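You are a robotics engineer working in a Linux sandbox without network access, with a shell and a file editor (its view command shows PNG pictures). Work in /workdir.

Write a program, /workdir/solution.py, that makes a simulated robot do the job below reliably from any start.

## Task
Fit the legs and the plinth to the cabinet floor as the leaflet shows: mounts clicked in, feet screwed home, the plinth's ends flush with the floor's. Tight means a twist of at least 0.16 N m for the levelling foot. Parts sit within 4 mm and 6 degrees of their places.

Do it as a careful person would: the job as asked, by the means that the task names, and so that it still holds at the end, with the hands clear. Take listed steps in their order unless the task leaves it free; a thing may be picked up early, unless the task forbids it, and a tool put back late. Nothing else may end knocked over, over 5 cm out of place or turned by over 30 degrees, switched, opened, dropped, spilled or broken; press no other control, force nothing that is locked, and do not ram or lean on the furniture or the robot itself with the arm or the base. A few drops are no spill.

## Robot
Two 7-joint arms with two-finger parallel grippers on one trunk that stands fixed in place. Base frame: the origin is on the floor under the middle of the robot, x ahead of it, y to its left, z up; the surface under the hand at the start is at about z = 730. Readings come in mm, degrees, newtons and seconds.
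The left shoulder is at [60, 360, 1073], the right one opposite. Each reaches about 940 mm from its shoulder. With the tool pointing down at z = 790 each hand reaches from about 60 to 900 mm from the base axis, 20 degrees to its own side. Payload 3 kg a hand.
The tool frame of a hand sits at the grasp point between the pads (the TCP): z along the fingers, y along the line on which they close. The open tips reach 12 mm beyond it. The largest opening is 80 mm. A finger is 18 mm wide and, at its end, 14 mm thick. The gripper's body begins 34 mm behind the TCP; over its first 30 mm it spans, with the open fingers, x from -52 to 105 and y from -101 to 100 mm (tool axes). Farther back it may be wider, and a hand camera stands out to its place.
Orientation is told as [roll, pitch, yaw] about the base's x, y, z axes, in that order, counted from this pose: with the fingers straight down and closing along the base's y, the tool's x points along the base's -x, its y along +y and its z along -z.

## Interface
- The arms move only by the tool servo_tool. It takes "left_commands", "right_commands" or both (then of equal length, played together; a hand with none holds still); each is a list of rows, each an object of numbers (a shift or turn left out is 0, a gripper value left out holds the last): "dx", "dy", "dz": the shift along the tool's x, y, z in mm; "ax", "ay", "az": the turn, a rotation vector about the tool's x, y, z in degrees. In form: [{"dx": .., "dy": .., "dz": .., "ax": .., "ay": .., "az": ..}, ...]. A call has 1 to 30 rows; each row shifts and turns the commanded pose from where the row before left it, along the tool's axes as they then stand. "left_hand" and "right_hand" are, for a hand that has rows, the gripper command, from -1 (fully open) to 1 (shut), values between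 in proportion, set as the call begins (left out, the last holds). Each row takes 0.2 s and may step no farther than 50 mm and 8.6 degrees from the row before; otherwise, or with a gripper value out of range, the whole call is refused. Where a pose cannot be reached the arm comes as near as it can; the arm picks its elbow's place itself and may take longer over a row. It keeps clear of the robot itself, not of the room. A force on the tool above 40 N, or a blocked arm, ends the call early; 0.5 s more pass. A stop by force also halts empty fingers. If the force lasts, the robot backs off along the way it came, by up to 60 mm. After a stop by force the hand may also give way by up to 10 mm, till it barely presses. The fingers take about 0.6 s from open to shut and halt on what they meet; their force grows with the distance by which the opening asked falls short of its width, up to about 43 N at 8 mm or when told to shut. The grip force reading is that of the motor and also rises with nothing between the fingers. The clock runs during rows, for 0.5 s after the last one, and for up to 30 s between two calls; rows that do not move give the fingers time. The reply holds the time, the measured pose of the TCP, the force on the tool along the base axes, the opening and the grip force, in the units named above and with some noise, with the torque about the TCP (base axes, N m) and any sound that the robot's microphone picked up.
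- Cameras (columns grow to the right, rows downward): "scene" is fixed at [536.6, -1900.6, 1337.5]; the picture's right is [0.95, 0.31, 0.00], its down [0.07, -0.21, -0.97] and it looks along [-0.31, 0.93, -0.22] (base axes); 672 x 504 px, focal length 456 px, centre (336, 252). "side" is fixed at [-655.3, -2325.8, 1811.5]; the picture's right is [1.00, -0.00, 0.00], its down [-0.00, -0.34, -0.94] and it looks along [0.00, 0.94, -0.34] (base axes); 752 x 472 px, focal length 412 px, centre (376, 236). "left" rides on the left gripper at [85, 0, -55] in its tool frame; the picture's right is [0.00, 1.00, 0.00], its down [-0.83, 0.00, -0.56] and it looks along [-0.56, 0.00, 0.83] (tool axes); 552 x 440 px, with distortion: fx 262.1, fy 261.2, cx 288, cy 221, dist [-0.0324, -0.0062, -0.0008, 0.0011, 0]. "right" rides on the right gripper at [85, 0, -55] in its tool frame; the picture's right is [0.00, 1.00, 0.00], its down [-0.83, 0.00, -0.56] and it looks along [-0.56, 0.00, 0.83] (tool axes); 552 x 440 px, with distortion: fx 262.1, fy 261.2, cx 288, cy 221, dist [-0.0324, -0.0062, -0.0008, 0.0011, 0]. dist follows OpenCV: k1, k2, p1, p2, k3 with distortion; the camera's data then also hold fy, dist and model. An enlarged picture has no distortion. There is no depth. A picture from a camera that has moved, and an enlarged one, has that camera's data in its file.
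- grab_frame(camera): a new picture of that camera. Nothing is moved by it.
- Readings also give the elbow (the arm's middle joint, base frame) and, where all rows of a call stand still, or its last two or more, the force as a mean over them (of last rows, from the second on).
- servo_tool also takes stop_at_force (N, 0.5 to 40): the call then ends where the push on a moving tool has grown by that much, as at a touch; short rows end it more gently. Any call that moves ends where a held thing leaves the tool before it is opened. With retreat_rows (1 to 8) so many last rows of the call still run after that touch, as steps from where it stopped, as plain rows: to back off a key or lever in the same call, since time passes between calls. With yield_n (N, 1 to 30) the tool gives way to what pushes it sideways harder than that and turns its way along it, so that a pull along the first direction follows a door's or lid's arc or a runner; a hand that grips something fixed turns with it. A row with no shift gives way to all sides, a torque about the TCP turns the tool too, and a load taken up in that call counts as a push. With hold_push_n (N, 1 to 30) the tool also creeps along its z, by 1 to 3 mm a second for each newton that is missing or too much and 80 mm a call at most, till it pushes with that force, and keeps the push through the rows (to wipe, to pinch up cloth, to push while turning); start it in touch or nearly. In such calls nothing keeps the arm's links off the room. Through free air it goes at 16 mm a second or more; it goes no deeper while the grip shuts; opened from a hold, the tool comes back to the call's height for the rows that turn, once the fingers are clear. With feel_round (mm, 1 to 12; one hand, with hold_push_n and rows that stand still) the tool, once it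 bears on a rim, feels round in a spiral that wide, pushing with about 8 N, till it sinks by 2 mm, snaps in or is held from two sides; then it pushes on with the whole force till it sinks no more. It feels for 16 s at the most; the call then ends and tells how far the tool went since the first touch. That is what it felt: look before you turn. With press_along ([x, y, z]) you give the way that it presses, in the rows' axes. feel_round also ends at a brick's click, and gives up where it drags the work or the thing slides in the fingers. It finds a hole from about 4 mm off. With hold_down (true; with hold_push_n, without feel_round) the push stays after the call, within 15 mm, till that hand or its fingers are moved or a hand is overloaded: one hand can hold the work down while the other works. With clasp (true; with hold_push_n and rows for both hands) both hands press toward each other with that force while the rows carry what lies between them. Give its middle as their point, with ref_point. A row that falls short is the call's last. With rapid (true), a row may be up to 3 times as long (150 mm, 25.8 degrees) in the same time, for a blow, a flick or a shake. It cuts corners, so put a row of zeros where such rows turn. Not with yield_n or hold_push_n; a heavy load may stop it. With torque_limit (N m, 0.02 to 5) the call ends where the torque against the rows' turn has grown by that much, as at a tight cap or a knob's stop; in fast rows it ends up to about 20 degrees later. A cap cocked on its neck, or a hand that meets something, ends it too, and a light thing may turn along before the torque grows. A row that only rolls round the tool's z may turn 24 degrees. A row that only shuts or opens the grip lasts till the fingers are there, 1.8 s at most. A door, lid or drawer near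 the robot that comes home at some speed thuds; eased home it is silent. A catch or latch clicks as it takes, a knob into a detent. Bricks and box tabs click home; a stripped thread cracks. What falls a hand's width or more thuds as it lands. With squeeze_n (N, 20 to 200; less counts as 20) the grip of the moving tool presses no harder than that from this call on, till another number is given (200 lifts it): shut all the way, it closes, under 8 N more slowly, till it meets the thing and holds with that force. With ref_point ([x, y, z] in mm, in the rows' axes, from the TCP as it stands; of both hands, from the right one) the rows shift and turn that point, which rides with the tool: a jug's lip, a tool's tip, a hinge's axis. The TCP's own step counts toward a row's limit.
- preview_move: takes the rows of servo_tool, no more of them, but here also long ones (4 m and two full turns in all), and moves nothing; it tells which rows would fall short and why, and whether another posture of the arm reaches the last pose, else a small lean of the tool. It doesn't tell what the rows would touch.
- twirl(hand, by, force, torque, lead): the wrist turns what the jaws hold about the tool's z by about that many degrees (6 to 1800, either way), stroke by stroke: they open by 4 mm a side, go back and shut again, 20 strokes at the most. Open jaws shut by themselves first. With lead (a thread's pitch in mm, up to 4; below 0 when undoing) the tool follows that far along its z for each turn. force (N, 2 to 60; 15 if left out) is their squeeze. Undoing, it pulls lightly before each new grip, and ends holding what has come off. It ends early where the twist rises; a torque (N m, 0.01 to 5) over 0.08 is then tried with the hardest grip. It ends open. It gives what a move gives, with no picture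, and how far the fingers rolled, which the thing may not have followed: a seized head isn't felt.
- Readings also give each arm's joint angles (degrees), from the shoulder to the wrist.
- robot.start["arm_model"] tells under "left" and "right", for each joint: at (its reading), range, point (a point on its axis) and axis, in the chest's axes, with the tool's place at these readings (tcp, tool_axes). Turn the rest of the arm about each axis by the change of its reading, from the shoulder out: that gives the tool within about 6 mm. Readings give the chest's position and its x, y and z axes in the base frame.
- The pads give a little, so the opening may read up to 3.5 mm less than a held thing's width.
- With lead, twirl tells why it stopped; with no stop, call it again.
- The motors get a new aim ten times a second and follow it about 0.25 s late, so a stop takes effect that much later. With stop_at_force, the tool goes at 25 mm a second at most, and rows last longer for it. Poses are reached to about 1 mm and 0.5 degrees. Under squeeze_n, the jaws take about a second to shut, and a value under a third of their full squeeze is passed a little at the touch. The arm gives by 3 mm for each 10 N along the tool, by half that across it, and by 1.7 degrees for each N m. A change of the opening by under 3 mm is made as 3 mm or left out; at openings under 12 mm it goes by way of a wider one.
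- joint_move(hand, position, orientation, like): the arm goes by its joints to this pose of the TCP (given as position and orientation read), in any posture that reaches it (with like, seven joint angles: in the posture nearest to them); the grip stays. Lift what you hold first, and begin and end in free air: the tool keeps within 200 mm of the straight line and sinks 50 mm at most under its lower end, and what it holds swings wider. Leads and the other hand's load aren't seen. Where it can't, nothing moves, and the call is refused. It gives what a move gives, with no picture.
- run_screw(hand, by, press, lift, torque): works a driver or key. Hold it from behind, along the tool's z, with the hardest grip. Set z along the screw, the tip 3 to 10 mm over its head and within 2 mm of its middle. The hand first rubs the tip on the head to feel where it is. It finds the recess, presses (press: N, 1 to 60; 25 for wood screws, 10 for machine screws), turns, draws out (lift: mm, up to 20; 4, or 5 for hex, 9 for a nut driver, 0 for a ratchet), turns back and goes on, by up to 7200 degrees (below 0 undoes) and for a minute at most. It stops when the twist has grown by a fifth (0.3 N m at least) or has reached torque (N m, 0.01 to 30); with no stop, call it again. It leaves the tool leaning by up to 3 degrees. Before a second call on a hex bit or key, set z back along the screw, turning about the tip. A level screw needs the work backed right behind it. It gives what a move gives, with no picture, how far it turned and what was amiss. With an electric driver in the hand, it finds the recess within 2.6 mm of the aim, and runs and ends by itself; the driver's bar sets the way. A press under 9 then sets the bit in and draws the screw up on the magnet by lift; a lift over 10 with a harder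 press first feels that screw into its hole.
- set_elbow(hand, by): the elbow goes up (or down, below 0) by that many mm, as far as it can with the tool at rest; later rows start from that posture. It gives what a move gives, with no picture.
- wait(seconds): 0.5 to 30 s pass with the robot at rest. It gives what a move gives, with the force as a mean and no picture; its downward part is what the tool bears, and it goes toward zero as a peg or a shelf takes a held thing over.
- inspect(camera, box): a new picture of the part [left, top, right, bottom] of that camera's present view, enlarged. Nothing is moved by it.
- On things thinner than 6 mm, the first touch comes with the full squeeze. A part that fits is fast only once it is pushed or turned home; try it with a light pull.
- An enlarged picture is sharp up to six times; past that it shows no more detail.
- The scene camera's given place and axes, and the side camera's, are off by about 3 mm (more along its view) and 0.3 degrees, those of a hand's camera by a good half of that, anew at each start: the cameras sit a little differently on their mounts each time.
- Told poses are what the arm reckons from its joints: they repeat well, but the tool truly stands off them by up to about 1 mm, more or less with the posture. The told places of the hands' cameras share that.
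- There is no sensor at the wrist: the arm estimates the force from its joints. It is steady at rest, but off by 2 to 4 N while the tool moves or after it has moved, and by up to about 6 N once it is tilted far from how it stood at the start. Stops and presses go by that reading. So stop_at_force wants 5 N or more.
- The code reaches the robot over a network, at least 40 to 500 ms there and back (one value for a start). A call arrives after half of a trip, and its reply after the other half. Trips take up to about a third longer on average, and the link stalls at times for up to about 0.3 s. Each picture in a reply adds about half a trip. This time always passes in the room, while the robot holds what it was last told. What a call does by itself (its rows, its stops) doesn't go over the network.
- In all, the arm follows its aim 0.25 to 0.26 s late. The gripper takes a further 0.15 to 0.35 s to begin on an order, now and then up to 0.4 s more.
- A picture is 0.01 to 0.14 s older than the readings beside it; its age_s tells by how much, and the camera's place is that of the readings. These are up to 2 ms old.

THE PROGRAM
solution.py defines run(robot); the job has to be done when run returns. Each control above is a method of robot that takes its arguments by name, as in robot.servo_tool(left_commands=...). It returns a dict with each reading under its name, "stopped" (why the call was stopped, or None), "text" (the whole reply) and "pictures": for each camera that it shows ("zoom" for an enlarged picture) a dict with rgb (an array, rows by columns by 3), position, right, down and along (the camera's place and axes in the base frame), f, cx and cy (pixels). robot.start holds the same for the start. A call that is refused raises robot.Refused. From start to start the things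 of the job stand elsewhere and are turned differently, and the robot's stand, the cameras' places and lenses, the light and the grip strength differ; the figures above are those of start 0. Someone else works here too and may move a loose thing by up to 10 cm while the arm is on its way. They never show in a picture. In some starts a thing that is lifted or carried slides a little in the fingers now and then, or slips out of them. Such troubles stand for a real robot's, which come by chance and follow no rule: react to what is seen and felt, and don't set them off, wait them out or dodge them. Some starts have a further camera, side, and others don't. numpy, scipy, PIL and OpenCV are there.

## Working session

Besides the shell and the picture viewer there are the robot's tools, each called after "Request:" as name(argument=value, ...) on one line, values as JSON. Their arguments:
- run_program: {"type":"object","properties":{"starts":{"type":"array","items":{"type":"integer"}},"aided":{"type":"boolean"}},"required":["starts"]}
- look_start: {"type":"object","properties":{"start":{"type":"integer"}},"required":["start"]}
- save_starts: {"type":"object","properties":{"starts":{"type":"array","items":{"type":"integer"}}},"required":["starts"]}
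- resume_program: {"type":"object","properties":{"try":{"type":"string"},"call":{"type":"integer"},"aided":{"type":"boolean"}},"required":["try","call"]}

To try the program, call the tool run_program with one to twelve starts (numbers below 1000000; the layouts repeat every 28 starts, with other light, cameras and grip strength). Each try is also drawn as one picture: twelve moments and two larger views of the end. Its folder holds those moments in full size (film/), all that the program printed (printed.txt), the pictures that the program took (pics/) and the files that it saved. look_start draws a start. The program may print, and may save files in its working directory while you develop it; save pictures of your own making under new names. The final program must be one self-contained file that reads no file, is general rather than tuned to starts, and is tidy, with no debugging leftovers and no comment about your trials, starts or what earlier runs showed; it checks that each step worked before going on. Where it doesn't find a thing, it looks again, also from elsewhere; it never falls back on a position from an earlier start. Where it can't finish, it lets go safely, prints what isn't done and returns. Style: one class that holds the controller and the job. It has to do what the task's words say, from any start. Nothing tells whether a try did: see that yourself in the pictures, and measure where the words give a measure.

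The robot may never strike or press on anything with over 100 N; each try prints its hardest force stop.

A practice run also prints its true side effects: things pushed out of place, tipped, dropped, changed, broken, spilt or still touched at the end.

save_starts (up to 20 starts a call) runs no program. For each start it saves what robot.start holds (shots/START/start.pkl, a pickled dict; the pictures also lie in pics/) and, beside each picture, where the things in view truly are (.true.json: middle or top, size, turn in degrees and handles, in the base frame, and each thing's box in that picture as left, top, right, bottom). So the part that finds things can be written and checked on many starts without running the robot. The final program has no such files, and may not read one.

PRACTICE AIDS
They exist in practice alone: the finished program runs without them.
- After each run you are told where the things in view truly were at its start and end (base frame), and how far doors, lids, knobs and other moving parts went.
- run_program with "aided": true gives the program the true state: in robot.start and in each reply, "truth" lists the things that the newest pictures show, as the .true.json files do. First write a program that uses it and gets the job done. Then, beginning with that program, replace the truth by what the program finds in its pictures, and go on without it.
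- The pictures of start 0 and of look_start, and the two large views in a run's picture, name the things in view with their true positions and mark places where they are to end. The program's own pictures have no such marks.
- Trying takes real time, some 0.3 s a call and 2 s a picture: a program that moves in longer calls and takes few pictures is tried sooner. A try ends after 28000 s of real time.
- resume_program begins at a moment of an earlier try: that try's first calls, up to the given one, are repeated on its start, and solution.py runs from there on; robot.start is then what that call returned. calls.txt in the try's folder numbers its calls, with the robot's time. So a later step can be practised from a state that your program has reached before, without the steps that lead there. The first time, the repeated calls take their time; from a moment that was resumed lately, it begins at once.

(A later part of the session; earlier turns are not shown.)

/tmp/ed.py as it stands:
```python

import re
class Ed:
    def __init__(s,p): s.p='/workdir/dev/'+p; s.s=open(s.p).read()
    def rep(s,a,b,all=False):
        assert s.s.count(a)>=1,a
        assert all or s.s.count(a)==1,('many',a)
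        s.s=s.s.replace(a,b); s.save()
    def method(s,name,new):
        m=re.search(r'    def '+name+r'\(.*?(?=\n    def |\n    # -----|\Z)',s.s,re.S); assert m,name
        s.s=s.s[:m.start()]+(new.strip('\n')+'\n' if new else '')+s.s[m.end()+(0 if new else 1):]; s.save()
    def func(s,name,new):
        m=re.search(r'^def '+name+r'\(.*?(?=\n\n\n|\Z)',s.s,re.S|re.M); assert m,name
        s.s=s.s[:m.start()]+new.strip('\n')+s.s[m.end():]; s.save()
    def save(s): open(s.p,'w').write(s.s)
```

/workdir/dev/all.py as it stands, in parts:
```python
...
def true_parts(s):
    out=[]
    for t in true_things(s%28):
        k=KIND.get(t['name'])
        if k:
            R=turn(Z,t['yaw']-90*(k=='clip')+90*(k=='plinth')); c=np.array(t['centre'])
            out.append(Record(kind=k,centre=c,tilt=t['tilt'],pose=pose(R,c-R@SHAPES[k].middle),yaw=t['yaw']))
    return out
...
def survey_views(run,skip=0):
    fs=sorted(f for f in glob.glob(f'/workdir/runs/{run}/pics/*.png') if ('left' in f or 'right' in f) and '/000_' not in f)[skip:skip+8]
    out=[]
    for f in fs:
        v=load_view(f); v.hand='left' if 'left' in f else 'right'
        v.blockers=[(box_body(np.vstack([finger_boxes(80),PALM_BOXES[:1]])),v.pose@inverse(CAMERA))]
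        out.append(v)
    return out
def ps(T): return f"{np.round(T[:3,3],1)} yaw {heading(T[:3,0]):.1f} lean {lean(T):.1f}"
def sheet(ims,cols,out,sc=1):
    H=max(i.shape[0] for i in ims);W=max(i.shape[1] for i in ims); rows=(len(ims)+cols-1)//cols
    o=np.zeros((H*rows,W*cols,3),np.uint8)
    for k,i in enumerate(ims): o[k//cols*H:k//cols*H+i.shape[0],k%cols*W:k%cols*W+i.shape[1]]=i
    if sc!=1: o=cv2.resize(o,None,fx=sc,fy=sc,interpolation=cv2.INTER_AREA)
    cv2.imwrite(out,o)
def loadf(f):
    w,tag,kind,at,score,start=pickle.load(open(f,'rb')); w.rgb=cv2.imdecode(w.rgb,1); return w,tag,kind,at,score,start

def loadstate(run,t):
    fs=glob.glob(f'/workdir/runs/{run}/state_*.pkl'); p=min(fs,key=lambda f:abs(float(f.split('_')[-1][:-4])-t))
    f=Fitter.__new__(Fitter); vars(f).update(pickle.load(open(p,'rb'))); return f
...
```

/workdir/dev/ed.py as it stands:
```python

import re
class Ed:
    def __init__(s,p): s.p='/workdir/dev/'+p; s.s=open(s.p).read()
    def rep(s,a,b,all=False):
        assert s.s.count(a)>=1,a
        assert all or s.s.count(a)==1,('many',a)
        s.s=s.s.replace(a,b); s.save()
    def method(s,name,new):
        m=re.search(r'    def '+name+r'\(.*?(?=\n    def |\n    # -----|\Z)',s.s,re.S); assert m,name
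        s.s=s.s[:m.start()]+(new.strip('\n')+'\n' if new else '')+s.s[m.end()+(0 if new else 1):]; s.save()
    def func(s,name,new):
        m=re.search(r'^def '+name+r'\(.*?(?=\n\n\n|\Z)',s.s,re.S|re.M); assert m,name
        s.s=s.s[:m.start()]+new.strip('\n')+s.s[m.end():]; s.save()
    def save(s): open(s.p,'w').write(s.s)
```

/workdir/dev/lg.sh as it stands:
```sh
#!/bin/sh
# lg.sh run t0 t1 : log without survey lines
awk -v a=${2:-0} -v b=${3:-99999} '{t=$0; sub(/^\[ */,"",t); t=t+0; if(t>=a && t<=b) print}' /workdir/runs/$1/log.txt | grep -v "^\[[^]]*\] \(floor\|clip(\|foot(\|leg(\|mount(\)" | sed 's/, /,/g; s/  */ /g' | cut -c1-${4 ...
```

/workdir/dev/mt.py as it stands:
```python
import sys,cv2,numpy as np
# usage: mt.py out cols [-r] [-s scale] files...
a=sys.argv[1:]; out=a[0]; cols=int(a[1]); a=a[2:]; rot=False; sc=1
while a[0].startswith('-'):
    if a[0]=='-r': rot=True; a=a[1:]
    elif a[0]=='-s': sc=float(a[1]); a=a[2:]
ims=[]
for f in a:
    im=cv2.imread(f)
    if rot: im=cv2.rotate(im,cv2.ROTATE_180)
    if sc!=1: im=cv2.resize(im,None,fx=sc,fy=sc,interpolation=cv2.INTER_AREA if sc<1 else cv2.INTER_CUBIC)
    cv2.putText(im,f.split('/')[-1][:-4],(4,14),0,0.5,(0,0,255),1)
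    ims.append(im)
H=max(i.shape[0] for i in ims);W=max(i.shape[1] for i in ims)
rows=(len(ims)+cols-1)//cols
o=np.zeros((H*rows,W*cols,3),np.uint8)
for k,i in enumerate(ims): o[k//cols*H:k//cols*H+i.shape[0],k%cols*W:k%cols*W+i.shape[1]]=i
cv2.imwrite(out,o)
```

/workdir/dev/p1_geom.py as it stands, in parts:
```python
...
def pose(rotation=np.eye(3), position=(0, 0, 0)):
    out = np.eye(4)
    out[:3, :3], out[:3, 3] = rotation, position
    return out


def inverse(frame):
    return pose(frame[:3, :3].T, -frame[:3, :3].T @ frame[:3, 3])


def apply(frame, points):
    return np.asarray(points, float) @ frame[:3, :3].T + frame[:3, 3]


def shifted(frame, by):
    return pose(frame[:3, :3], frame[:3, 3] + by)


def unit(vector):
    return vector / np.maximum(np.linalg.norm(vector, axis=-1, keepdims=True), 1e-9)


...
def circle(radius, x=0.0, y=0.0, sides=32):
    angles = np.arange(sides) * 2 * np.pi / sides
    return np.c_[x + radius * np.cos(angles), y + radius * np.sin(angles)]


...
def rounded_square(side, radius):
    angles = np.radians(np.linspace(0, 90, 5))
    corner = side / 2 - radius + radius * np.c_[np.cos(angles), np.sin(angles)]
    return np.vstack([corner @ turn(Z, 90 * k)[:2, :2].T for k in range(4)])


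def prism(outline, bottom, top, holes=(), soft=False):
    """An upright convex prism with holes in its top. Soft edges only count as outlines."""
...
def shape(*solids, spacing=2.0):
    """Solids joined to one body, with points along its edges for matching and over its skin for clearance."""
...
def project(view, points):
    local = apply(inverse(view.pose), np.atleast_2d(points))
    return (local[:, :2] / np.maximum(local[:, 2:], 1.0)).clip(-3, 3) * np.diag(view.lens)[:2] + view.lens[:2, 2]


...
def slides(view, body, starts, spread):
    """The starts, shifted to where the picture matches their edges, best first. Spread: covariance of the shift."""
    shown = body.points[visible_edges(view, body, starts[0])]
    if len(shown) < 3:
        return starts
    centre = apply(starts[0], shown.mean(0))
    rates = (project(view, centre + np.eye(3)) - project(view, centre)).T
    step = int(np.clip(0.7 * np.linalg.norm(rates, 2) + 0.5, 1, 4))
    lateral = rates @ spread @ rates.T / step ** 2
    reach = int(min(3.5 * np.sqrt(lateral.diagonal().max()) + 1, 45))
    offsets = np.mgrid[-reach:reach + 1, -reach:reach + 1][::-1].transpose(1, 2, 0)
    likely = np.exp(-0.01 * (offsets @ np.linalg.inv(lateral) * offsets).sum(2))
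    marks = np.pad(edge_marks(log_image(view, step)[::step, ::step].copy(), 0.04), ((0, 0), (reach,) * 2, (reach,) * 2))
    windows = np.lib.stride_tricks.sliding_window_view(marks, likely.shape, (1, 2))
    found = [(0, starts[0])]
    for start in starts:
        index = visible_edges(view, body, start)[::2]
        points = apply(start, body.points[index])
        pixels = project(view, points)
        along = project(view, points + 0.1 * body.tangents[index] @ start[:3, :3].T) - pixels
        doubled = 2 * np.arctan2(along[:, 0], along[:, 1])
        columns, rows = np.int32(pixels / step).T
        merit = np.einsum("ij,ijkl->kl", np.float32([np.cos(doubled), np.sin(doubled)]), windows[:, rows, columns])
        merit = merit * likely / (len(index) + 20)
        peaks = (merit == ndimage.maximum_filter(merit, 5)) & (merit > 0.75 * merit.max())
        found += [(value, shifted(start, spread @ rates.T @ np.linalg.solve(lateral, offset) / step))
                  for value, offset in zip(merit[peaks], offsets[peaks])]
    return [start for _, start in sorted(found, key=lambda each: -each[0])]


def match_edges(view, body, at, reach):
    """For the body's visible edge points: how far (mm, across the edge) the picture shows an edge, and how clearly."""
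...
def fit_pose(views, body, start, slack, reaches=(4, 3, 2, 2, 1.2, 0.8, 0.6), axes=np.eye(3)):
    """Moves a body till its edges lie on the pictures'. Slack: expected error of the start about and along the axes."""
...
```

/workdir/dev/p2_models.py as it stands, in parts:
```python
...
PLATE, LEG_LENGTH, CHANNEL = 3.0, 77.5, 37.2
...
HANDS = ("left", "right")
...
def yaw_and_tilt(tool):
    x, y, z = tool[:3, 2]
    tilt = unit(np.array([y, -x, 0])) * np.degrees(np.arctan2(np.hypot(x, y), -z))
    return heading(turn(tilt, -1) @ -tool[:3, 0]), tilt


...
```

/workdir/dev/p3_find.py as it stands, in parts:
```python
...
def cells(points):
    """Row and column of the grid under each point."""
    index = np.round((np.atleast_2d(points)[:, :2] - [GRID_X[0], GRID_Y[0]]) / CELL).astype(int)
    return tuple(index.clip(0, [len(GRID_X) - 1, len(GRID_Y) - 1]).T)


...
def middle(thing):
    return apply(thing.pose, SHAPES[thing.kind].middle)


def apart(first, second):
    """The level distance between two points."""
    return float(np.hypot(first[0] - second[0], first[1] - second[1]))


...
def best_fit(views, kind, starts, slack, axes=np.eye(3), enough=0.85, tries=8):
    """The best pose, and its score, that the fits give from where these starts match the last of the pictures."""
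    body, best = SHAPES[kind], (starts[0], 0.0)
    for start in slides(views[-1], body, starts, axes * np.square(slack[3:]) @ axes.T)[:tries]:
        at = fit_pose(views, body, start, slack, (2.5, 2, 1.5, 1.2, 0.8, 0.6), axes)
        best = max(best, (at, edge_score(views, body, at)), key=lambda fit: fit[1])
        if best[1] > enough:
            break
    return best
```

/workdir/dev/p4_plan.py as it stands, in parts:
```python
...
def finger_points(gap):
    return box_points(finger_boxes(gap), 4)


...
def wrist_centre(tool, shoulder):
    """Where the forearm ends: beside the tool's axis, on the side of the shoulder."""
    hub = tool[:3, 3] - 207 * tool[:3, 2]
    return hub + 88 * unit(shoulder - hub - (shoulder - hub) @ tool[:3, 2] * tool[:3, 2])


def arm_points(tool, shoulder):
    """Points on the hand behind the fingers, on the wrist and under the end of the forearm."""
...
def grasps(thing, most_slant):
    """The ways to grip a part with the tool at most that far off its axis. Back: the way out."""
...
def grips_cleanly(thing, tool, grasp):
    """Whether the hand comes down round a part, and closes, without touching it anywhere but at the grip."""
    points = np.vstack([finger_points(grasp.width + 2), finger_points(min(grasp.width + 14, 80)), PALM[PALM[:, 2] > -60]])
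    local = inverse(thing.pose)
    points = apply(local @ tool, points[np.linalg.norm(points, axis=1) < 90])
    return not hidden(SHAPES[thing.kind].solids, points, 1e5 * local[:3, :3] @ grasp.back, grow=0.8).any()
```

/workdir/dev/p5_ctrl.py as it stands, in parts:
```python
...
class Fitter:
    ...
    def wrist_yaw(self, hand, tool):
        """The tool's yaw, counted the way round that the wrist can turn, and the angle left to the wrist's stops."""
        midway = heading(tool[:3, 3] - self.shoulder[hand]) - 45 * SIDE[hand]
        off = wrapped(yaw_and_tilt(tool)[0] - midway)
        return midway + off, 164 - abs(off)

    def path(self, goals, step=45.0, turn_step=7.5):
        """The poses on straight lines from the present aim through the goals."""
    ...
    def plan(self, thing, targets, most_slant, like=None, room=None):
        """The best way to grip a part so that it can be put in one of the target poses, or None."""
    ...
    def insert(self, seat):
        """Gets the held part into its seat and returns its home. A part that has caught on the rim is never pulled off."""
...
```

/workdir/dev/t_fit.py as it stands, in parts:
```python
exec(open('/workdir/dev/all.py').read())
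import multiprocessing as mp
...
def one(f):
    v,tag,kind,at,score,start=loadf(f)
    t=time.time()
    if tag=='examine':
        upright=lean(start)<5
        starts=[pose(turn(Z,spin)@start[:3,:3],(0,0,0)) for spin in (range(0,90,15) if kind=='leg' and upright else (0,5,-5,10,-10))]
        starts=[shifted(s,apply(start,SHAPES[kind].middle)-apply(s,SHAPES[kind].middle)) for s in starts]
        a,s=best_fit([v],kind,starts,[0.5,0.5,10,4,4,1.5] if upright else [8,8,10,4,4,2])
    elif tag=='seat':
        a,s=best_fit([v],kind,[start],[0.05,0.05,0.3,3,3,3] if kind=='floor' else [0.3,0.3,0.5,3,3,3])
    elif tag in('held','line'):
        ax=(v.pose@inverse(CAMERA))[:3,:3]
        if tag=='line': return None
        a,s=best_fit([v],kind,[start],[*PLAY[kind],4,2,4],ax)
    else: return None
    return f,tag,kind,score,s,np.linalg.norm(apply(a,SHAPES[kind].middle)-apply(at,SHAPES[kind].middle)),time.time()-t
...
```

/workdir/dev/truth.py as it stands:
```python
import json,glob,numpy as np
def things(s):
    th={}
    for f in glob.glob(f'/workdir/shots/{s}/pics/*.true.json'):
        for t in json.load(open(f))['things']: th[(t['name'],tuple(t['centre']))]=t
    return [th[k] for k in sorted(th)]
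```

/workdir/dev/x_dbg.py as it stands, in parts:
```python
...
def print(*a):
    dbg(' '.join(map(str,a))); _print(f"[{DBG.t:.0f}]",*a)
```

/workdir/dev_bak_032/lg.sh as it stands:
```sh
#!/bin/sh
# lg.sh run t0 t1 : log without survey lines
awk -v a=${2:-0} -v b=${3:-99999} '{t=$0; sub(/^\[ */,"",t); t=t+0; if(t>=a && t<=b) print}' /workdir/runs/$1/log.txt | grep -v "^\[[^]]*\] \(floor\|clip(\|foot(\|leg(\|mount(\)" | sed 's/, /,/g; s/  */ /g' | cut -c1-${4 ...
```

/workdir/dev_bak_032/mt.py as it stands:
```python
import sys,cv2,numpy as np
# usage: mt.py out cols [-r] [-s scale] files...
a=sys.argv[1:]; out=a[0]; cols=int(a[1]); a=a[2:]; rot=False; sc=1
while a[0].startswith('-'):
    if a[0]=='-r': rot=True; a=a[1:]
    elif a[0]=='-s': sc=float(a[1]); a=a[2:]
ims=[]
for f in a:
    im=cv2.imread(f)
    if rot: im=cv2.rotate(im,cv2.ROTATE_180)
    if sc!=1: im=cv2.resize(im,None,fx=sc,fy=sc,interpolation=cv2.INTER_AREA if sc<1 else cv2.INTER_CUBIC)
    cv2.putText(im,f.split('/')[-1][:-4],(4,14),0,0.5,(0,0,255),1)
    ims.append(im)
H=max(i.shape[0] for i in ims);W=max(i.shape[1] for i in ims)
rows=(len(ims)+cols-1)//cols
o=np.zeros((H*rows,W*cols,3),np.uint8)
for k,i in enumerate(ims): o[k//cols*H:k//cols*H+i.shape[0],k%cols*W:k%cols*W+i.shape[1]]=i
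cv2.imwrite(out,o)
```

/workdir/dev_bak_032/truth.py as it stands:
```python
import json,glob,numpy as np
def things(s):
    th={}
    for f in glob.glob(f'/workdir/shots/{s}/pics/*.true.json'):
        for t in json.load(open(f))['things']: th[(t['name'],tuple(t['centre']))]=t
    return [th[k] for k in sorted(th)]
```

View /tmp/a.png

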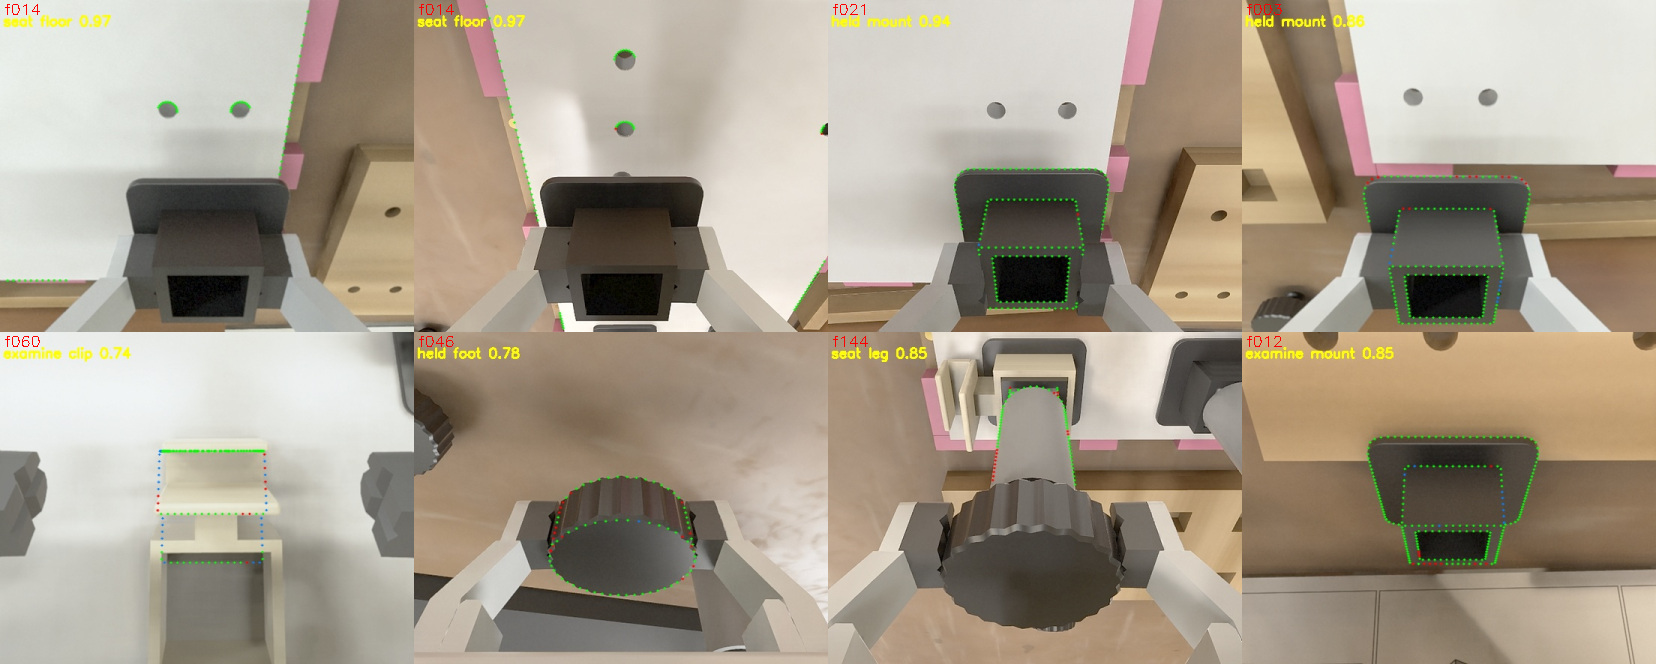

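```bash
cd /workdir && cat > /tmp/ed1.py <<'E'
import sys; sys.path.insert(0,'/workdir/dev')
from ed import Ed
e=Ed('p1_geom.py')
e.rep('''    found = [(0, starts[0])]
    for start in starts:
''','''    ray, found = unit(centre - view.pose[:3, 3]), [(0, starts[0])]
    deeper = 1.5 * ray / np.sqrt(ray @ np.linalg.solve(spread, ray))
    for start in (shifted(start, k * deeper) for start in starts for k in ((0, 1, -1) if deeper @ ray > 3 else (0,))):
''')
e=Ed('p3_find.py')
e.rep("(2.5, 2, 1.5, 1.2, 0.8, 0.6)","(3, 2, 2, 1.2, 1.2, 0.8, 0.6)")
E
python3 /tmp/ed1.py; sed -i 's/a,s=best_fit(\[v\],kind,\[start\],\[\*PLAY\[kind\],4,2,4\],ax)/T=v.pose@inverse(CAMERA); a,s=best_fit([v],kind,[T@pose(turn(Y,w))@inverse(T)@start for w in (0,8,-8,16,-16,25,-25)],[*PLAY[kind],4,2,4],ax)/' dev/t_fit.py; export OMP_NUM_THREADS=1; time python3 dev/t_fit.py
```

```text
('examine', 'clip') 50 old [0.22 0.52 0.89] new [0.32 0.88 0.9 ] better 15 worse 2 t 0.10
('examine', 'foot') 59 old [0.36 0.65 0.67] new [0.41 0.67 0.69] better 17 worse 2 t 0.14
('examine', 'leg') 46 old [0.27 0.78 0.82] new [0.74 0.81 0.84] better 8 worse 0 t 0.13
('examine', 'mount') 94 old [0.49 0.79 0.87] new [0.71 0.83 0.87] better 10 worse 0 t 0.13
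('held', 'clip') 57 old [0.73 0.8  0.83] new [0.72 0.8  0.83] better 2 worse 2 t 0.09
('held', 'foot') 50 old [0.68 0.75 0.77] new [0.66 0.71 0.76] better 0 worse 7 t 0.07
('held', 'leg') 44 old [0.72 0.82 0.84] new [0.73 0.82 0.84] better 1 worse 0 t 0.05
('held', 'mount') 72 old [0.77 0.87 0.91] new [0.76 0.87 0.91] better 3 worse 1 t 0.05
('seat', 'floor') 56 old [0.68 0.96 0.97] new [0.68 0.96 0.97] better 1 worse 0 t 0.03
('seat', 'leg') 44 old [0.52 0.84 0.89] new [0.84 0.88 0.91] better 10 worse 0 t 0.05
('seat', 'mount') 131 old [0.26 0.48 0.85] new [0.52 0.83 0.87] better 36 worse 0 t 0.06
[('1/f088', 'held', 'foot', 0.77, 0.72), ('1/f093', 'held', 'foot', 0.77, 0.67), ('14/f040', 'held', 'clip', 0.81, 0.73), ('19/f036', 'held', 'clip', 0.77, 0.7), ('19/f092', 'held', 'foot', 0.72, 0.66), ('2/f034', 'held', 'foot', 0.74, 0.68), ('2/f045', 'examine', 'foot', 0.71, 0.65), ('2/f046', 'held', 'foot', 0.78, 0.71), ('2/f066', 'examine', 'foot', 0.72, 0.63), ('21/f118', 'held', 'foot', 0.77, 0.68), ('25/f003', 'held', 'mount', 0.86, 0.68), ('25/f060', 'examine', 'clip', 0.74, 0.51), ('25/f064', 'examine', 'clip', 0.73, 0.46), ('5/f119', 'held', 'foot', 0.53, 0.46)]
real	0m32.349s
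user	1m1.826s
sys	0m2.107s
```

```bash
cd /workdir && cat > /tmp/v.py <<'E'
exec(open('/workdir/dev/all.py').read())
ims=[]
for s,p in ((3,(896,-87)),(12,(836,-23)),(14,(728,-227))):
    vs=survey_views(f'032_start{s}')
    f=loadstate(f'032_start{s}',9999)
    t=min(f.loose,key=lambda t:apart(middle(t),p))
    print(s,t.kind,np.round(middle(t),1),ps(t.pose),'plinth',ps(f.plinth.pose),'floor',ps(f.floor.pose),[(b.kind,ps(b.pose)) for b in f.fixtures])
    print([(x.kind,np.round(x.centre,1),x.tilt,x.yaw) for x in true_parts(s) if apart(x.centre,p)<130])
    vs.sort(key=lambda v:apart(v.pose[:3,3],p))
    for v in vs[:2]:
        c=project(v,middle(t))[0].astype(int)
        im=cv2.copyMakeBorder(v.rgb[:,:,::-1],100,100,100,100,cv2.BORDER_CONSTANT)[c[1]+20:c[1]+180,c[0]:c[0]+200]
        ims.append(cv2.resize(im,None,fx=2.7,fy=2.7,interpolation=cv2.INTER_CUBIC))
sheet([ims[i] for i in (0,2,4,1,3,5)],3,'/tmp/a.png')
E
python3 /tmp/v.py
```

```text
3 mount [896.1 -87.3 747.3] [896.1 -87.3 740.6] yaw -0.7 lean 0.0 plinth [784.1 -62.3 735.5] yaw 0.1 lean 0.0 floor [634.  -50.4 756. ] yaw -0.0 lean 0.0 [('leaflet', '[833.2 280.2 741.2] yaw 1.5 lean 55.6'), ('mount board', '[694.6 234.4 730. ] yaw -0.2 lean 0.0'), ('leg board', '[ 661.3 -325.5  730. ] yaw -0.1 lean 0.0')]
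[('leg', array([ 905., -192.,  769.]), 0, 94.0), ('mount', array([896., -87., 747.]), 0, 180.0), ('plinth', array([776., -63., 778.]), 0, -91.0)]
12 mount [834.3 -21.6 748. ] [834.3 -21.6 741.3] yaw 42.4 lean 0.0 plinth [725.8 -73.6 737. ] yaw 0.9 lean 0.0 floor [584.3 -49.7 756. ] yaw -0.0 lean 0.0 [('leaflet', '[786.8 276.8 737.9] yaw 1.6 lean 59.3'), ('mount board', '[660.  236.1 730. ] yaw -0.0 lean 0.0'), ('leg board', '[ 611.7 -324.3  730. ] yaw -0.0 lean 0.0')]
[('leg', array([802., -96., 769.]), 0, -90.0), ('mount', array([836., -23., 747.]), 0, 134.0), ('plinth', array([726., -74., 778.]), 0, -89.0)]
14 leg [ 729.5 -227.3  746. ] [ 690.7 -227.3  745.9] yaw 90.0 lean 89.9 plinth [786.1 -47.7 736.4] yaw 176.9 lean 0.0 floor [637.9 -51.9 756. ] yaw 0.1 lean 0.0 [('leaflet', '[841.7 338.4 733.7] yaw 0.8 lean 59.9'), ('mount board', '[744.3 222.1 730. ] yaw -0.2 lean 0.0'), ('leg board', '[ 662.8 -324.2  730. ] yaw 0.1 lean 0.0')]
[('leg', array([ 728., -227.,  745.]), 90, -89.0), ('foot', array([ 818., -311.,  746.]), 40, 57.0)]
```

View /tmp/a.png

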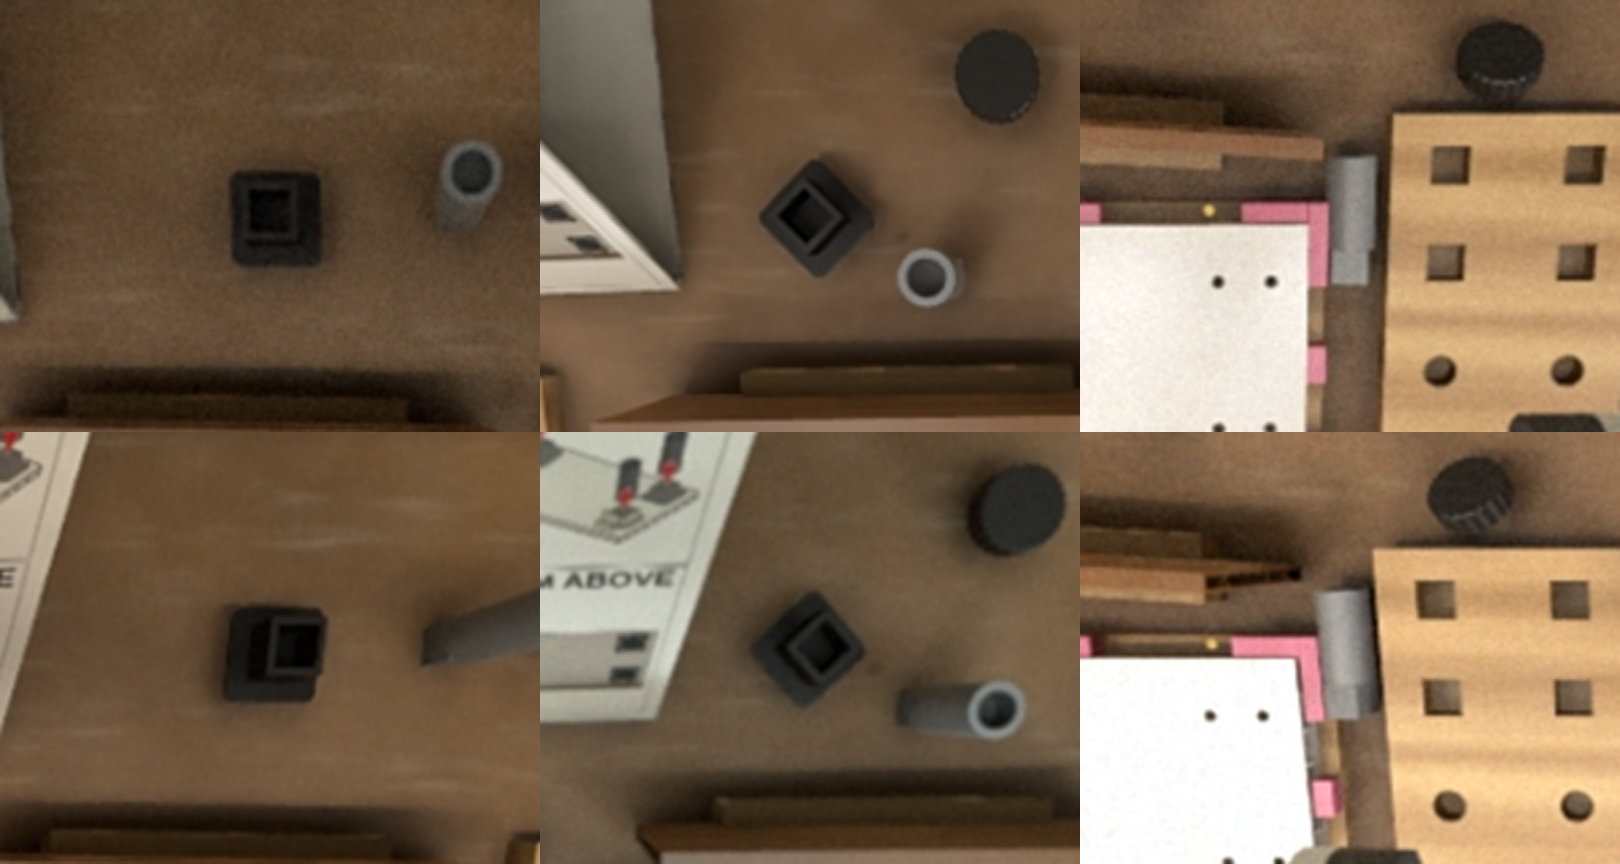

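```bash
cd /workdir && cat > /tmp/v.py <<'E'
exec(open('/workdir/dev/all.py').read())
for s,p in ((3,(896,-87)),(12,(836,-23))):
    f=loadstate(f'032_start{s}',9999); f.setbacks=[]
    t=min(f.loose,key=lambda t:apart(middle(t),p))
    print(s,[(x.kind,np.round(middle(x)).tolist(),x.moves) for x in f.loose])
    room=f.room([t]); R=[]
    for g in grasps(t,180):
        for hand in HANDS:
            for rise in (0,6,11.5):
                tool=shifted(g.tool,rise*g.back)
                st=np.linalg.norm(wrist_centre(tool,f.shoulder[hand])-f.shoulder[hand])
                if st<730:
                    pts=np.vstack([arm_points(tool,f.shoulder[hand])-2*Z,apply(tool,finger_points(g.width+14))])
                    pen=room[2][cells(pts)]+1-pts[:,2]; k=pen.argmax()
                    y,ti=yaw_and_tilt(tool)
                    R.append((round(pen.max(),1),round(st),hand,g.width,rise,round(y),round(np.linalg.norm(ti)),round(f.wrist_yaw(hand,tool)[1]),np.round(pts[k]).tolist(),np.round(apply(inverse(tool),pts[k])).tolist(),grips_cleanly(t,tool,g)))
    for r in sorted(R)[:8]: print('  ',*r)
    for o in f.loose:
        if 0<apart(middle(o),middle(t))<150:
            pl=f.plan(o,[],180); print('  neighbour',o.kind,np.round(middle(o)),pl and round(pl.cost,1))
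E
python3 /tmp/v.py; dev/lg.sh 032_start12 230 420 | tail -30
```

```text
3 [('mount', [896.0, -87.0, 747.0], 0), ('clip', [451.0, 10.0, 748.0], 0), ('clip', [476.0, 190.0, 749.0], 0), ('leg', [707.0, -507.0, 770.0], 0), ('leg', [761.0, -365.0, 776.0], 0), ('leg', [444.0, -265.0, 770.0], 0), ('leg', [343.0, -65.0, 769.0], 1), ('foot', [421.0, -412.0, 746.0], 0), ('foot', [446.0, -108.0, 747.0], 0), ('foot', [916.0, -272.0, 744.0], 0), ('foot', [574.0, -470.0, 746.0], 0)]
   -20.7 724 right 30 11.5 179 30 48 [894.0, -109.0, 752.0] [-9.0, 22.0, 12.0] True
   -15.2 725 right 30 6 179 30 48 [894.0, -109.0, 746.0] [-9.0, 22.0, 12.0] True
   -9.2 727 right 30 0 179 30 48 [894.0, -109.0, 740.0] [-9.0, 22.0, 12.0] False
   -7.7 727 right 52 11.5 179 30 48 [894.0, -120.0, 739.0] [-9.0, 33.0, 12.0] True
   -2.3 714 right 30 11.5 179 37 48 [793.0, -86.0, 824.0] [-47.0, 0.0, -108.0] True
   -2.2 729 right 52 6 179 30 48 [894.0, -120.0, 733.0] [-9.0, 33.0, 12.0] True
   3.2 716 right 30 6 179 37 48 [793.0, -86.0, 818.0] [-47.0, 0.0, -108.0] True
   9.2 718 right 30 0 179 37 48 [793.0, -86.0, 812.0] [-47.0, 0.0, -108.0] False
12 [('mount', [834.0, -22.0, 748.0], 0), ('clip', [301.0, 269.0, 747.0], 0), ('clip', [512.0, 240.0, 749.0], 0), ('leg', [778.0, -265.0, 769.0], 0), ('leg', [356.0, -301.0, 770.0], 0), ('leg', [395.0, 7.0, 769.0], 1), ('leg', [710.0, -284.0, 776.0], 0), ('foot', [582.0, -460.0, 745.0], 0), ('foot', [358.0, -96.0, 745.0], 0), ('foot', [850.0, -287.0, 745.0], 0), ('foot', [911.0, -130.0, 745.0], 0)]
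   -2.7 720 right 30 11.5 -138 15 10 [731.0, 24.0, 826.0] [-29.0, -103.0, -68.0] True
   2.8 721 right 30 6 -138 15 10 [731.0, 24.0, 820.0] [-29.0, -103.0, -68.0] True
   3.7 703 right 30 11.5 -138 23 10 [731.0, 13.0, 819.0] [-29.0, -95.0, -68.0] True
   8.8 722 right 30 0 -138 15 10 [731.0, 24.0, 814.0] [-29.0, -103.0, -68.0] False
   9.2 705 right 30 6 -138 23 10 [731.0, 13.0, 814.0] [-29.0, -95.0, -68.0] True
   10.3 723 right 52 11.5 -138 15 10 [731.0, 24.0, 813.0] [-29.0, -103.0, -68.0] True
   15.2 706 right 30 0 -138 23 10 [731.0, 13.0, 808.0] [-29.0, -95.0, -68.0] False
   15.8 724 right 52 6 -138 15 10 [731.0, 24.0, 807.0] [-29.0, -103.0, -68.0] True
  neighbour foot [ 911. -130.  745.] None
[ 238s] f016 examine leg 0.86 d[1.6,-0.5,0.6] r[-0.2,-0.2,2.3]
[ 252s] f017 held leg 0.84 d[-0.4,0.9,0.9] r[-0.5,-0.5,0.1]
[ 263s] f018 examine leg 0.84 d[-0.0,-1.0,0.0] r[-0.4,-0.2,90.7]
[ 263s] Setback: no part that is needed can be gripped.
[ 306s] Setback: no part that is needed can be gripped.
[ 359s] Setback: no part that is needed can be gripped.
[ 413s] Setback: no part that is needed can be gripped.
```

```bash
cd /workdir
for k in mount leg foot clip; do echo "== $k"; for s in 0 1 2 3 5 9 12 14 15 19 21 25; do echo "$s: $(grep "enter $k" runs/032_start$s/log.txt | sed 's/.*enter [a-z]* \[ *\([-0-9.]*\) *\([-0-9.]*\) *\([-0-9.]*\) *\].*/\3/' | tr '\n' ' ')"; done; done; grep -h "enter mount" runs/032_start0/log.txt | head
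```

```text
== mount
0: 7.62 [  173s] enter mount [8.100e-01 1.000e-02 1.131e+01] (rim 10.6) [-2.   0.1 -0.5] [  188s] enter mount [ 2.100e-01 -1.000e-02  1.128e+01] (rim 10.6) [-1.   0.5  0.7] 11.2 11.09 10.98 0.65 0.39 0.94 
1: 0.56 -0.17 0.64 0.15 
2: 0.79 -0.18 0.87 0.1 
3: 0.41 -0.01 -0.31 
5: 0.96 0.74 -0.13 0.07 
9: -0.47 0.45 0.87 -0.22 
12: 0.16 -0.65 -0.8 
14: 0.99 0.73 0.05 0.65 
15: -0.16 0.46 0.58 1.07 
19: 0.63 0.63 0.86 0.8 
21: 0.64 1.76 0.85 0.67 
25: 0.56 0.61 0.67 1.2 
== leg
0: 
1: 2.26 0.37 0.9 1.03 
2: 
3: 
5: 21.05 0.38 20.59 19.76 19.97 [  689s] enter leg [ 1.700e-01 -1.000e-02  2.002e+01] (rim 21.0) [-0.1  1.2  1.6] 20.21 20.26 20.71 0.28 0.93 1.09 
9: 
12: 
14: 23.91 1.28 1.75 0.57 
15: 
19: 3.18 1.9 0.92 22.37 20.79 21.15 1.9 
21: 1.35 21.28 0.5 1.04 1.06 
25: 
== foot
0: 
1: 5.81 9.53 8.17 8.46 10.34 7.15 
2: 
3: 
5: 9.01 7.68 7.1 8.34 
9: 
12: 
14: 
15: 
19: 5.92 7. 
21: 12.73 12.31 12.25 12.46 12.78 12.62 10.77 9.5 [ 1051s] enter foot [-1.000e-02  2.500e-01  1.044e+01] (rim 13.0) [ 0.2  0.9 -2.8] 10.69 12.24 15.59 13.93 11.9 5.41 
25: 
== clip
0: 
1: -0.69 -0.79 
2: -0.29 
3: 
5: -0.23 -0.29 
9: 20.44 19.16 -1.2 24.85 19.7 
12: 
14: -0.62 -0.54 
15: 15.53 
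19: -0.05 0.03 
21: -0.07 21.22 -1.58 
25: 18.63 
[  159s] enter mount [ 0.52 -0.68  7.62] (rim 10.6) [-2.3 -0.9  0.1]
[  173s] enter mount [8.100e-01 1.000e-02 1.131e+01] (rim 10.6) [-2.   0.1 -0.5]
[  188s] enter mount [ 2.100e-01 -1.000e-02  1.128e+01] (rim 10.6) [-1.   0.5  0.7]
[  201s] enter mount [-0.07 -0.16 11.2 ] (rim 10.6) [-1.3  0.2  1. ]
[  211s] enter mount [ 0.32 -0.81 11.09] (rim 10.6) [-2.   0.   0.9]
[  225s] enter mount [ 0.17 -0.47 10.98] (rim 10.6) [-1.9 -1.8  0.9]
[  320s] enter mount [0.13 0.93 0.65] (rim 10.6) [-0.6  1.2  1.6]
[  370s] enter mount [-0.16 -0.45  0.39] (rim 10.6) [-0.5  0.2  1. ]
[  443s] enter mount [ 0.55 -0.01  0.94] (rim 10.6) [-1.  -0.2 -0.7]
```

```bash
cd /workdir && dev/lg.sh 032_start5 560 800 120 | grep -v hover | head -70
```

```text
[ 564s] f050 examine leg 0.83 d[-0.1,-0.4,-0.0] r[-0.2,-0.2,73.0]
[ 576s] f051 held leg 0.83 d[0.3,-0.0,1.8] r[1.3,1.1,7.1]
[ 578s] f052 held leg 0.82 d[-0.0,-0.3,-0.9] r[0.2,-0.1,-0.3]
[ 578s] f053 seat mount 0.82 d[0.8,0.2,-1.7] r[0.2,0.1,0.1]
[ 584s] enter leg [-0.25 0.71 21.05] (rim 21.0) [-1.4 0.6 0.9]
[ 586s] f054 held leg 0.88 d[0.1,0.6,0.8] r[-0.3,-0.1,0.4]
[ 586s] f055 line leg 0.88 d[-0.0,0.1,0.1] r[-0.0,-0.0,0.1]
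[ 586s] f056 seat mount 0.88 d[0.4,0.3,-1.4] r[0.3,-0.0,0.1]
[ 592s] f057 line leg 0.89 d[-0.3,0.1,-0.2] r[-1.1,-0.7,2.0]
[ 592s] f058 seat mount 0.78 d[2.3,1.6,-0.4] r[-0.1,0.1,0.3]
[ 592s] way [-0.22 0.48 -3.99]
[ 604s] enter leg [-0.02 -0.64 0.38] (rim 21.0) [-1.2 1.5 0.7]
[ 609s] pressed [-0.32 -0.46 0.18] [-1.4 0.6 8.3] 
[ 620s] f059 fitted leg 0.90 d[-0.3,-0.5,-0.3] r[0.6,-0.1,-0.4]
[ 620s] pick leg [351.0,61.0,769.0] lean 0 left yaw -150 tilt 0 z 796.0 cost 0.0 real 708
[ 624s] f060 examine leg 0.81 d[0.6,0.7,0.5] r[-0.1,-0.2,-1.3]
[ 639s] f061 held leg 0.87 d[-0.2,-0.2,1.0] r[0.2,0.2,2.2]
[ 639s] f062 seat mount 0.84 d[-0.4,0.2,-1.5] r[0.1,0.2,0.4]
[ 648s] enter leg [ 0.04 0.14 20.59] (rim 21.0) [-1.2 -0.1 0.4]
[ 650s] f063 held leg 0.83 d[0.6,-0.6,0.1] r[0.4,0.5,-0.2]
[ 650s] f064 line leg 0.82 d[0.4,-0.2,-0.8] r[-0.1,0.1,-0.0]
[ 650s] f065 seat mount 0.89 d[0.4,-0.1,-1.9] r[0.1,0.1,0.3]
[ 656s] f066 line leg 0.88 d[0.6,1.7,-0.5] r[-1.6,0.5,-3.3]
[ 656s] f067 seat mount 0.87 d[1.1,3.7,-1.3] r[-0.0,0.2,0.4]
[ 656s] way [-0.51 0.41 -3.34]
[ 666s] enter leg [ 0.41 0.53 19.76] (rim 21.0) [-2.6 1.7 0.6]
[ 668s] f068 held leg 0.84 d[-0.5,-1.0,0.3] r[1.6,-0.4,3.2]
[ 668s] f069 line leg 0.84 d[-0.2,0.1,0.2] r[0.0,-0.1,0.1]
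[ 668s] f070 seat mount 0.87 d[0.3,0.1,-1.5] r[0.1,0.1,0.3]
[ 670s] f071 line leg 0.88 d[0.7,2.0,-0.6] r[-1.7,0.2,-4.0]
[ 670s] f072 seat mount 0.87 d[1.2,3.7,-1.2] r[-0.0,0.2,0.3]
[ 670s] way [-0.07 -0.29 -3.67]
[ 680s] enter leg [ 0.06 -0.09 19.97] (rim 21.0) [-1. 0.7 1.6]
[ 682s] f073 held leg 0.83 d[-0.0,-1.1,-0.7] r[1.3,-1.4,4.0]
[ 682s] f074 line leg 0.84 d[-0.1,0.0,0.2] r[0.0,-0.0,0.0]
[ 682s] f075 seat mount 0.86 d[0.5,0.1,-1.5] r[0.1,0.1,0.2]
[ 684s] f076 line leg 0.87 d[0.4,1.6,0.2] r[-1.2,1.3,-4.4]
[ 684s] f077 seat mount 0.87 d[1.2,3.7,-1.2] r[-0.0,0.2,0.3]
[ 684s] way [ 0.02 -0.28 -3.32]
[ 689s] enter leg [ 1.700e-01 -1.000e-02 2.002e+01] (rim 21.0) [-0.1 1.2 1.6]
[ 691s] f078 held leg 0.84 d[-1.0,-1.0,0.1] r[1.7,-0.4,4.4]
[ 691s] f079 line leg 0.84 d[-0.3,0.1,-0.1] r[-0.2,-0.6,0.1]
[ 691s] f080 seat mount 0.87 d[0.3,-0.2,-1.6] r[0.1,0.2,0.3]
[ 692s] f081 line leg 0.87 d[0.6,2.4,0.0] r[-1.6,0.7,-4.3]
[ 692s] f082 seat mount 0.87 d[1.2,3.7,-1.2] r[-0.1,0.2,0.3]
[ 692s] way [ 0.28 -0.28 -3.8 ]
[ 703s] enter leg [ 0.07 0.46 20.21] (rim 21.0) [-1.4 1.4 -0.1]
[ 705s] f083 held leg 0.83 d[-0.6,-0.9,0.5] r[1.7,-0.2,4.6]
[ 705s] f084 line leg 0.84 d[-0.2,0.0,0.1] r[-0.0,-0.2,0.1]
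[ 705s] f085 seat mount 0.88 d[0.2,0.2,-1.8] r[0.1,0.2,0.3]
[ 706s] f086 line leg 0.87 d[0.8,2.2,-0.5] r[-1.5,0.2,-4.5]
[ 706s] f087 seat mount 0.87 d[1.3,3.8,-1.2] r[-0.1,0.2,0.3]
[ 706s] way [-0.22 0.1 -3.87]
[ 713s] enter leg [ 0.36 0.25 20.26] (rim 21.0) [0. 2.3 1. ]
[ 715s] Setback: the leg found no way in.
[ 775s] pick leg [398.0,95.0,770.0] lean 0 left yaw -83 tilt 0 z 797.3 cost 0.3 real 848
[ 789s] f088 examine leg 0.80 d[-1.2,0.9,0.3] r[-0.2,-0.1,87.0]
```

```bash
cd /workdir && R=runs/032_start5; python3 dev/mt.py /tmp/a.png 3 -s 1 ${R}/f060.jpg ${R}/f078.jpg ${R}/f081.jpg ${R}/f082.jpg ${R}/f057.jpg ${R}/f054.jpg
```

```text
(no output)
```

View /tmp/a.png

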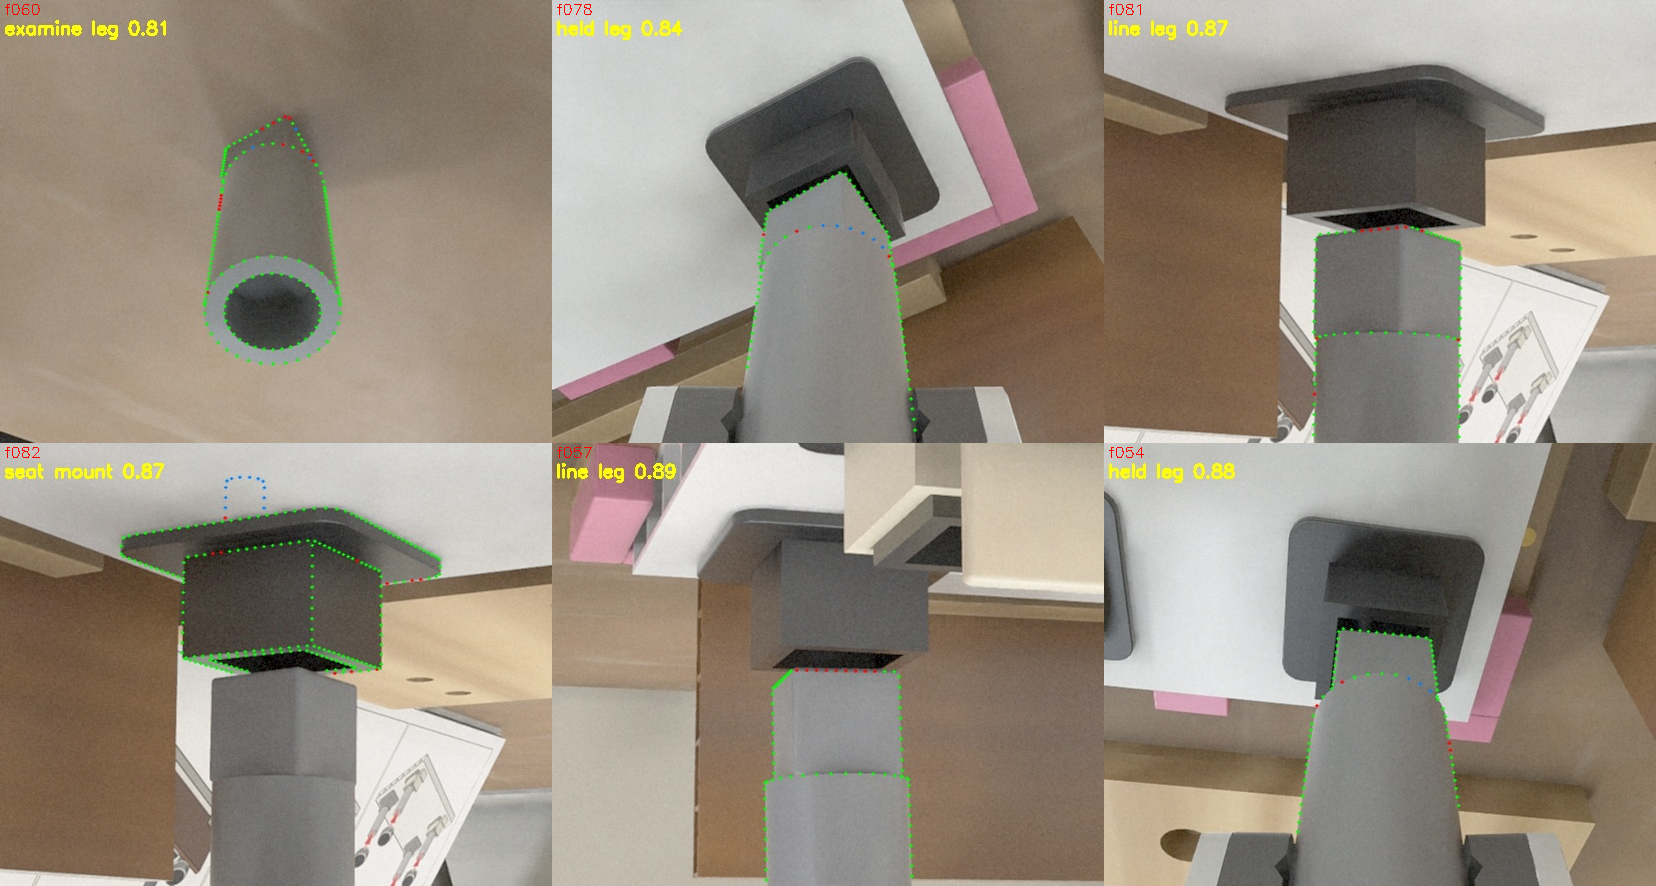

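```bash
cd /workdir && cat > dev/t_leg.py <<'E'
exec(open('/workdir/dev/all.py').read())
import multiprocessing as mp
cv2.setNumThreads(1)
D=[]
for f in sorted(glob.glob('/workdir/runs/032_start*/f*.pkl')):
    w,tag,kind,at,score,start=pickle.load(open(f,'rb'))
    if kind=='leg' and tag in('line','held') and score>0.75:
        w.rgb=cv2.imdecode(w.rgb,1); D.append((f,w,tag,at,np.linalg.norm(w.pose[:3,3]-at[:3,3])>230))
print(len(D),sum(d[4] for d in D))
def mk(side,r,h,R): return shape(prism(rounded_square(side,r),0,h,soft=True),prism(circle(R),h,LEG_LENGTH,[circle(10.28)]),spacing=1.0)
def ev(p):
    b=mk(*p); out=[[],[]]
    for f,w,tag,at,side in D:
        a=fit_pose([w],b,at,[2,2,6,3,3,3],(1.5,1,0.8,0.6,0.6))
        m=match_edges(w,b,a,0.8); sel=(b.points[m.index][:,2]<p[2]-0.5)&(m.clarity>0.4)
        out[int(side)].append(np.mean(np.minimum(np.abs(m.miss[sel]),0.4)) if sel.any() else np.nan)
    return p,np.nanmean(out[0]),np.nanmean(out[1])
if __name__=='__main__':
    P=[(s,r,20.8,14.55) for s in (21.7,21.9,22.1) for r in (0.05,0.8,1.4,2.0,2.6)]
    with mp.Pool(2) as p:
        for r in p.map(ev,P): print(r[0],round(r[1],3),round(r[2],3))
E
export OMP_NUM_THREADS=1; time python3 dev/t_leg.py; python3 - <<'E'
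exec(open('/workdir/dev/all.py').read())
ims=[]
for f,box in (('032_start5/f081',(190,200,380,360)),('032_start5/f057',(200,200,390,360))):
    v=loadf(f'/workdir/runs/{f}.pkl')[0]; im=((v.rgb/255.)**0.6*255).astype(np.uint8)[box[1]:box[3],box[0]:box[2],::-1]
    ims.append(cv2.resize(im,None,fx=4,fy=4,interpolation=cv2.INTER_CUBIC))
sheet(ims,2,'/tmp/a.png')
E
```

```text
64 11
(21.7, 0.05, 20.8, 14.55) 0.099 0.126
(21.7, 0.8, 20.8, 14.55) 0.105 0.135
(21.7, 1.4, 20.8, 14.55) 0.151 0.14
(21.7, 2.0, 20.8, 14.55) 0.191 0.177
(21.7, 2.6, 20.8, 14.55) 0.207 0.215
(21.9, 0.05, 20.8, 14.55) 0.107 0.121
(21.9, 0.8, 20.8, 14.55) 0.081 0.125
(21.9, 1.4, 20.8, 14.55) 0.116 0.129
(21.9, 2.0, 20.8, 14.55) 0.169 0.156
(21.9, 2.6, 20.8, 14.55) 0.199 0.18
(22.1, 0.05, 20.8, 14.55) 0.14 0.125
(22.1, 0.8, 20.8, 14.55) 0.076 0.122
(22.1, 1.4, 20.8, 14.55) 0.079 0.126
(22.1, 2.0, 20.8, 14.55) 0.138 0.129
(22.1, 2.6, 20.8, 14.55) 0.186 0.166
real	0m7.373s
user	0m9.155s
sys	0m0.401s
```

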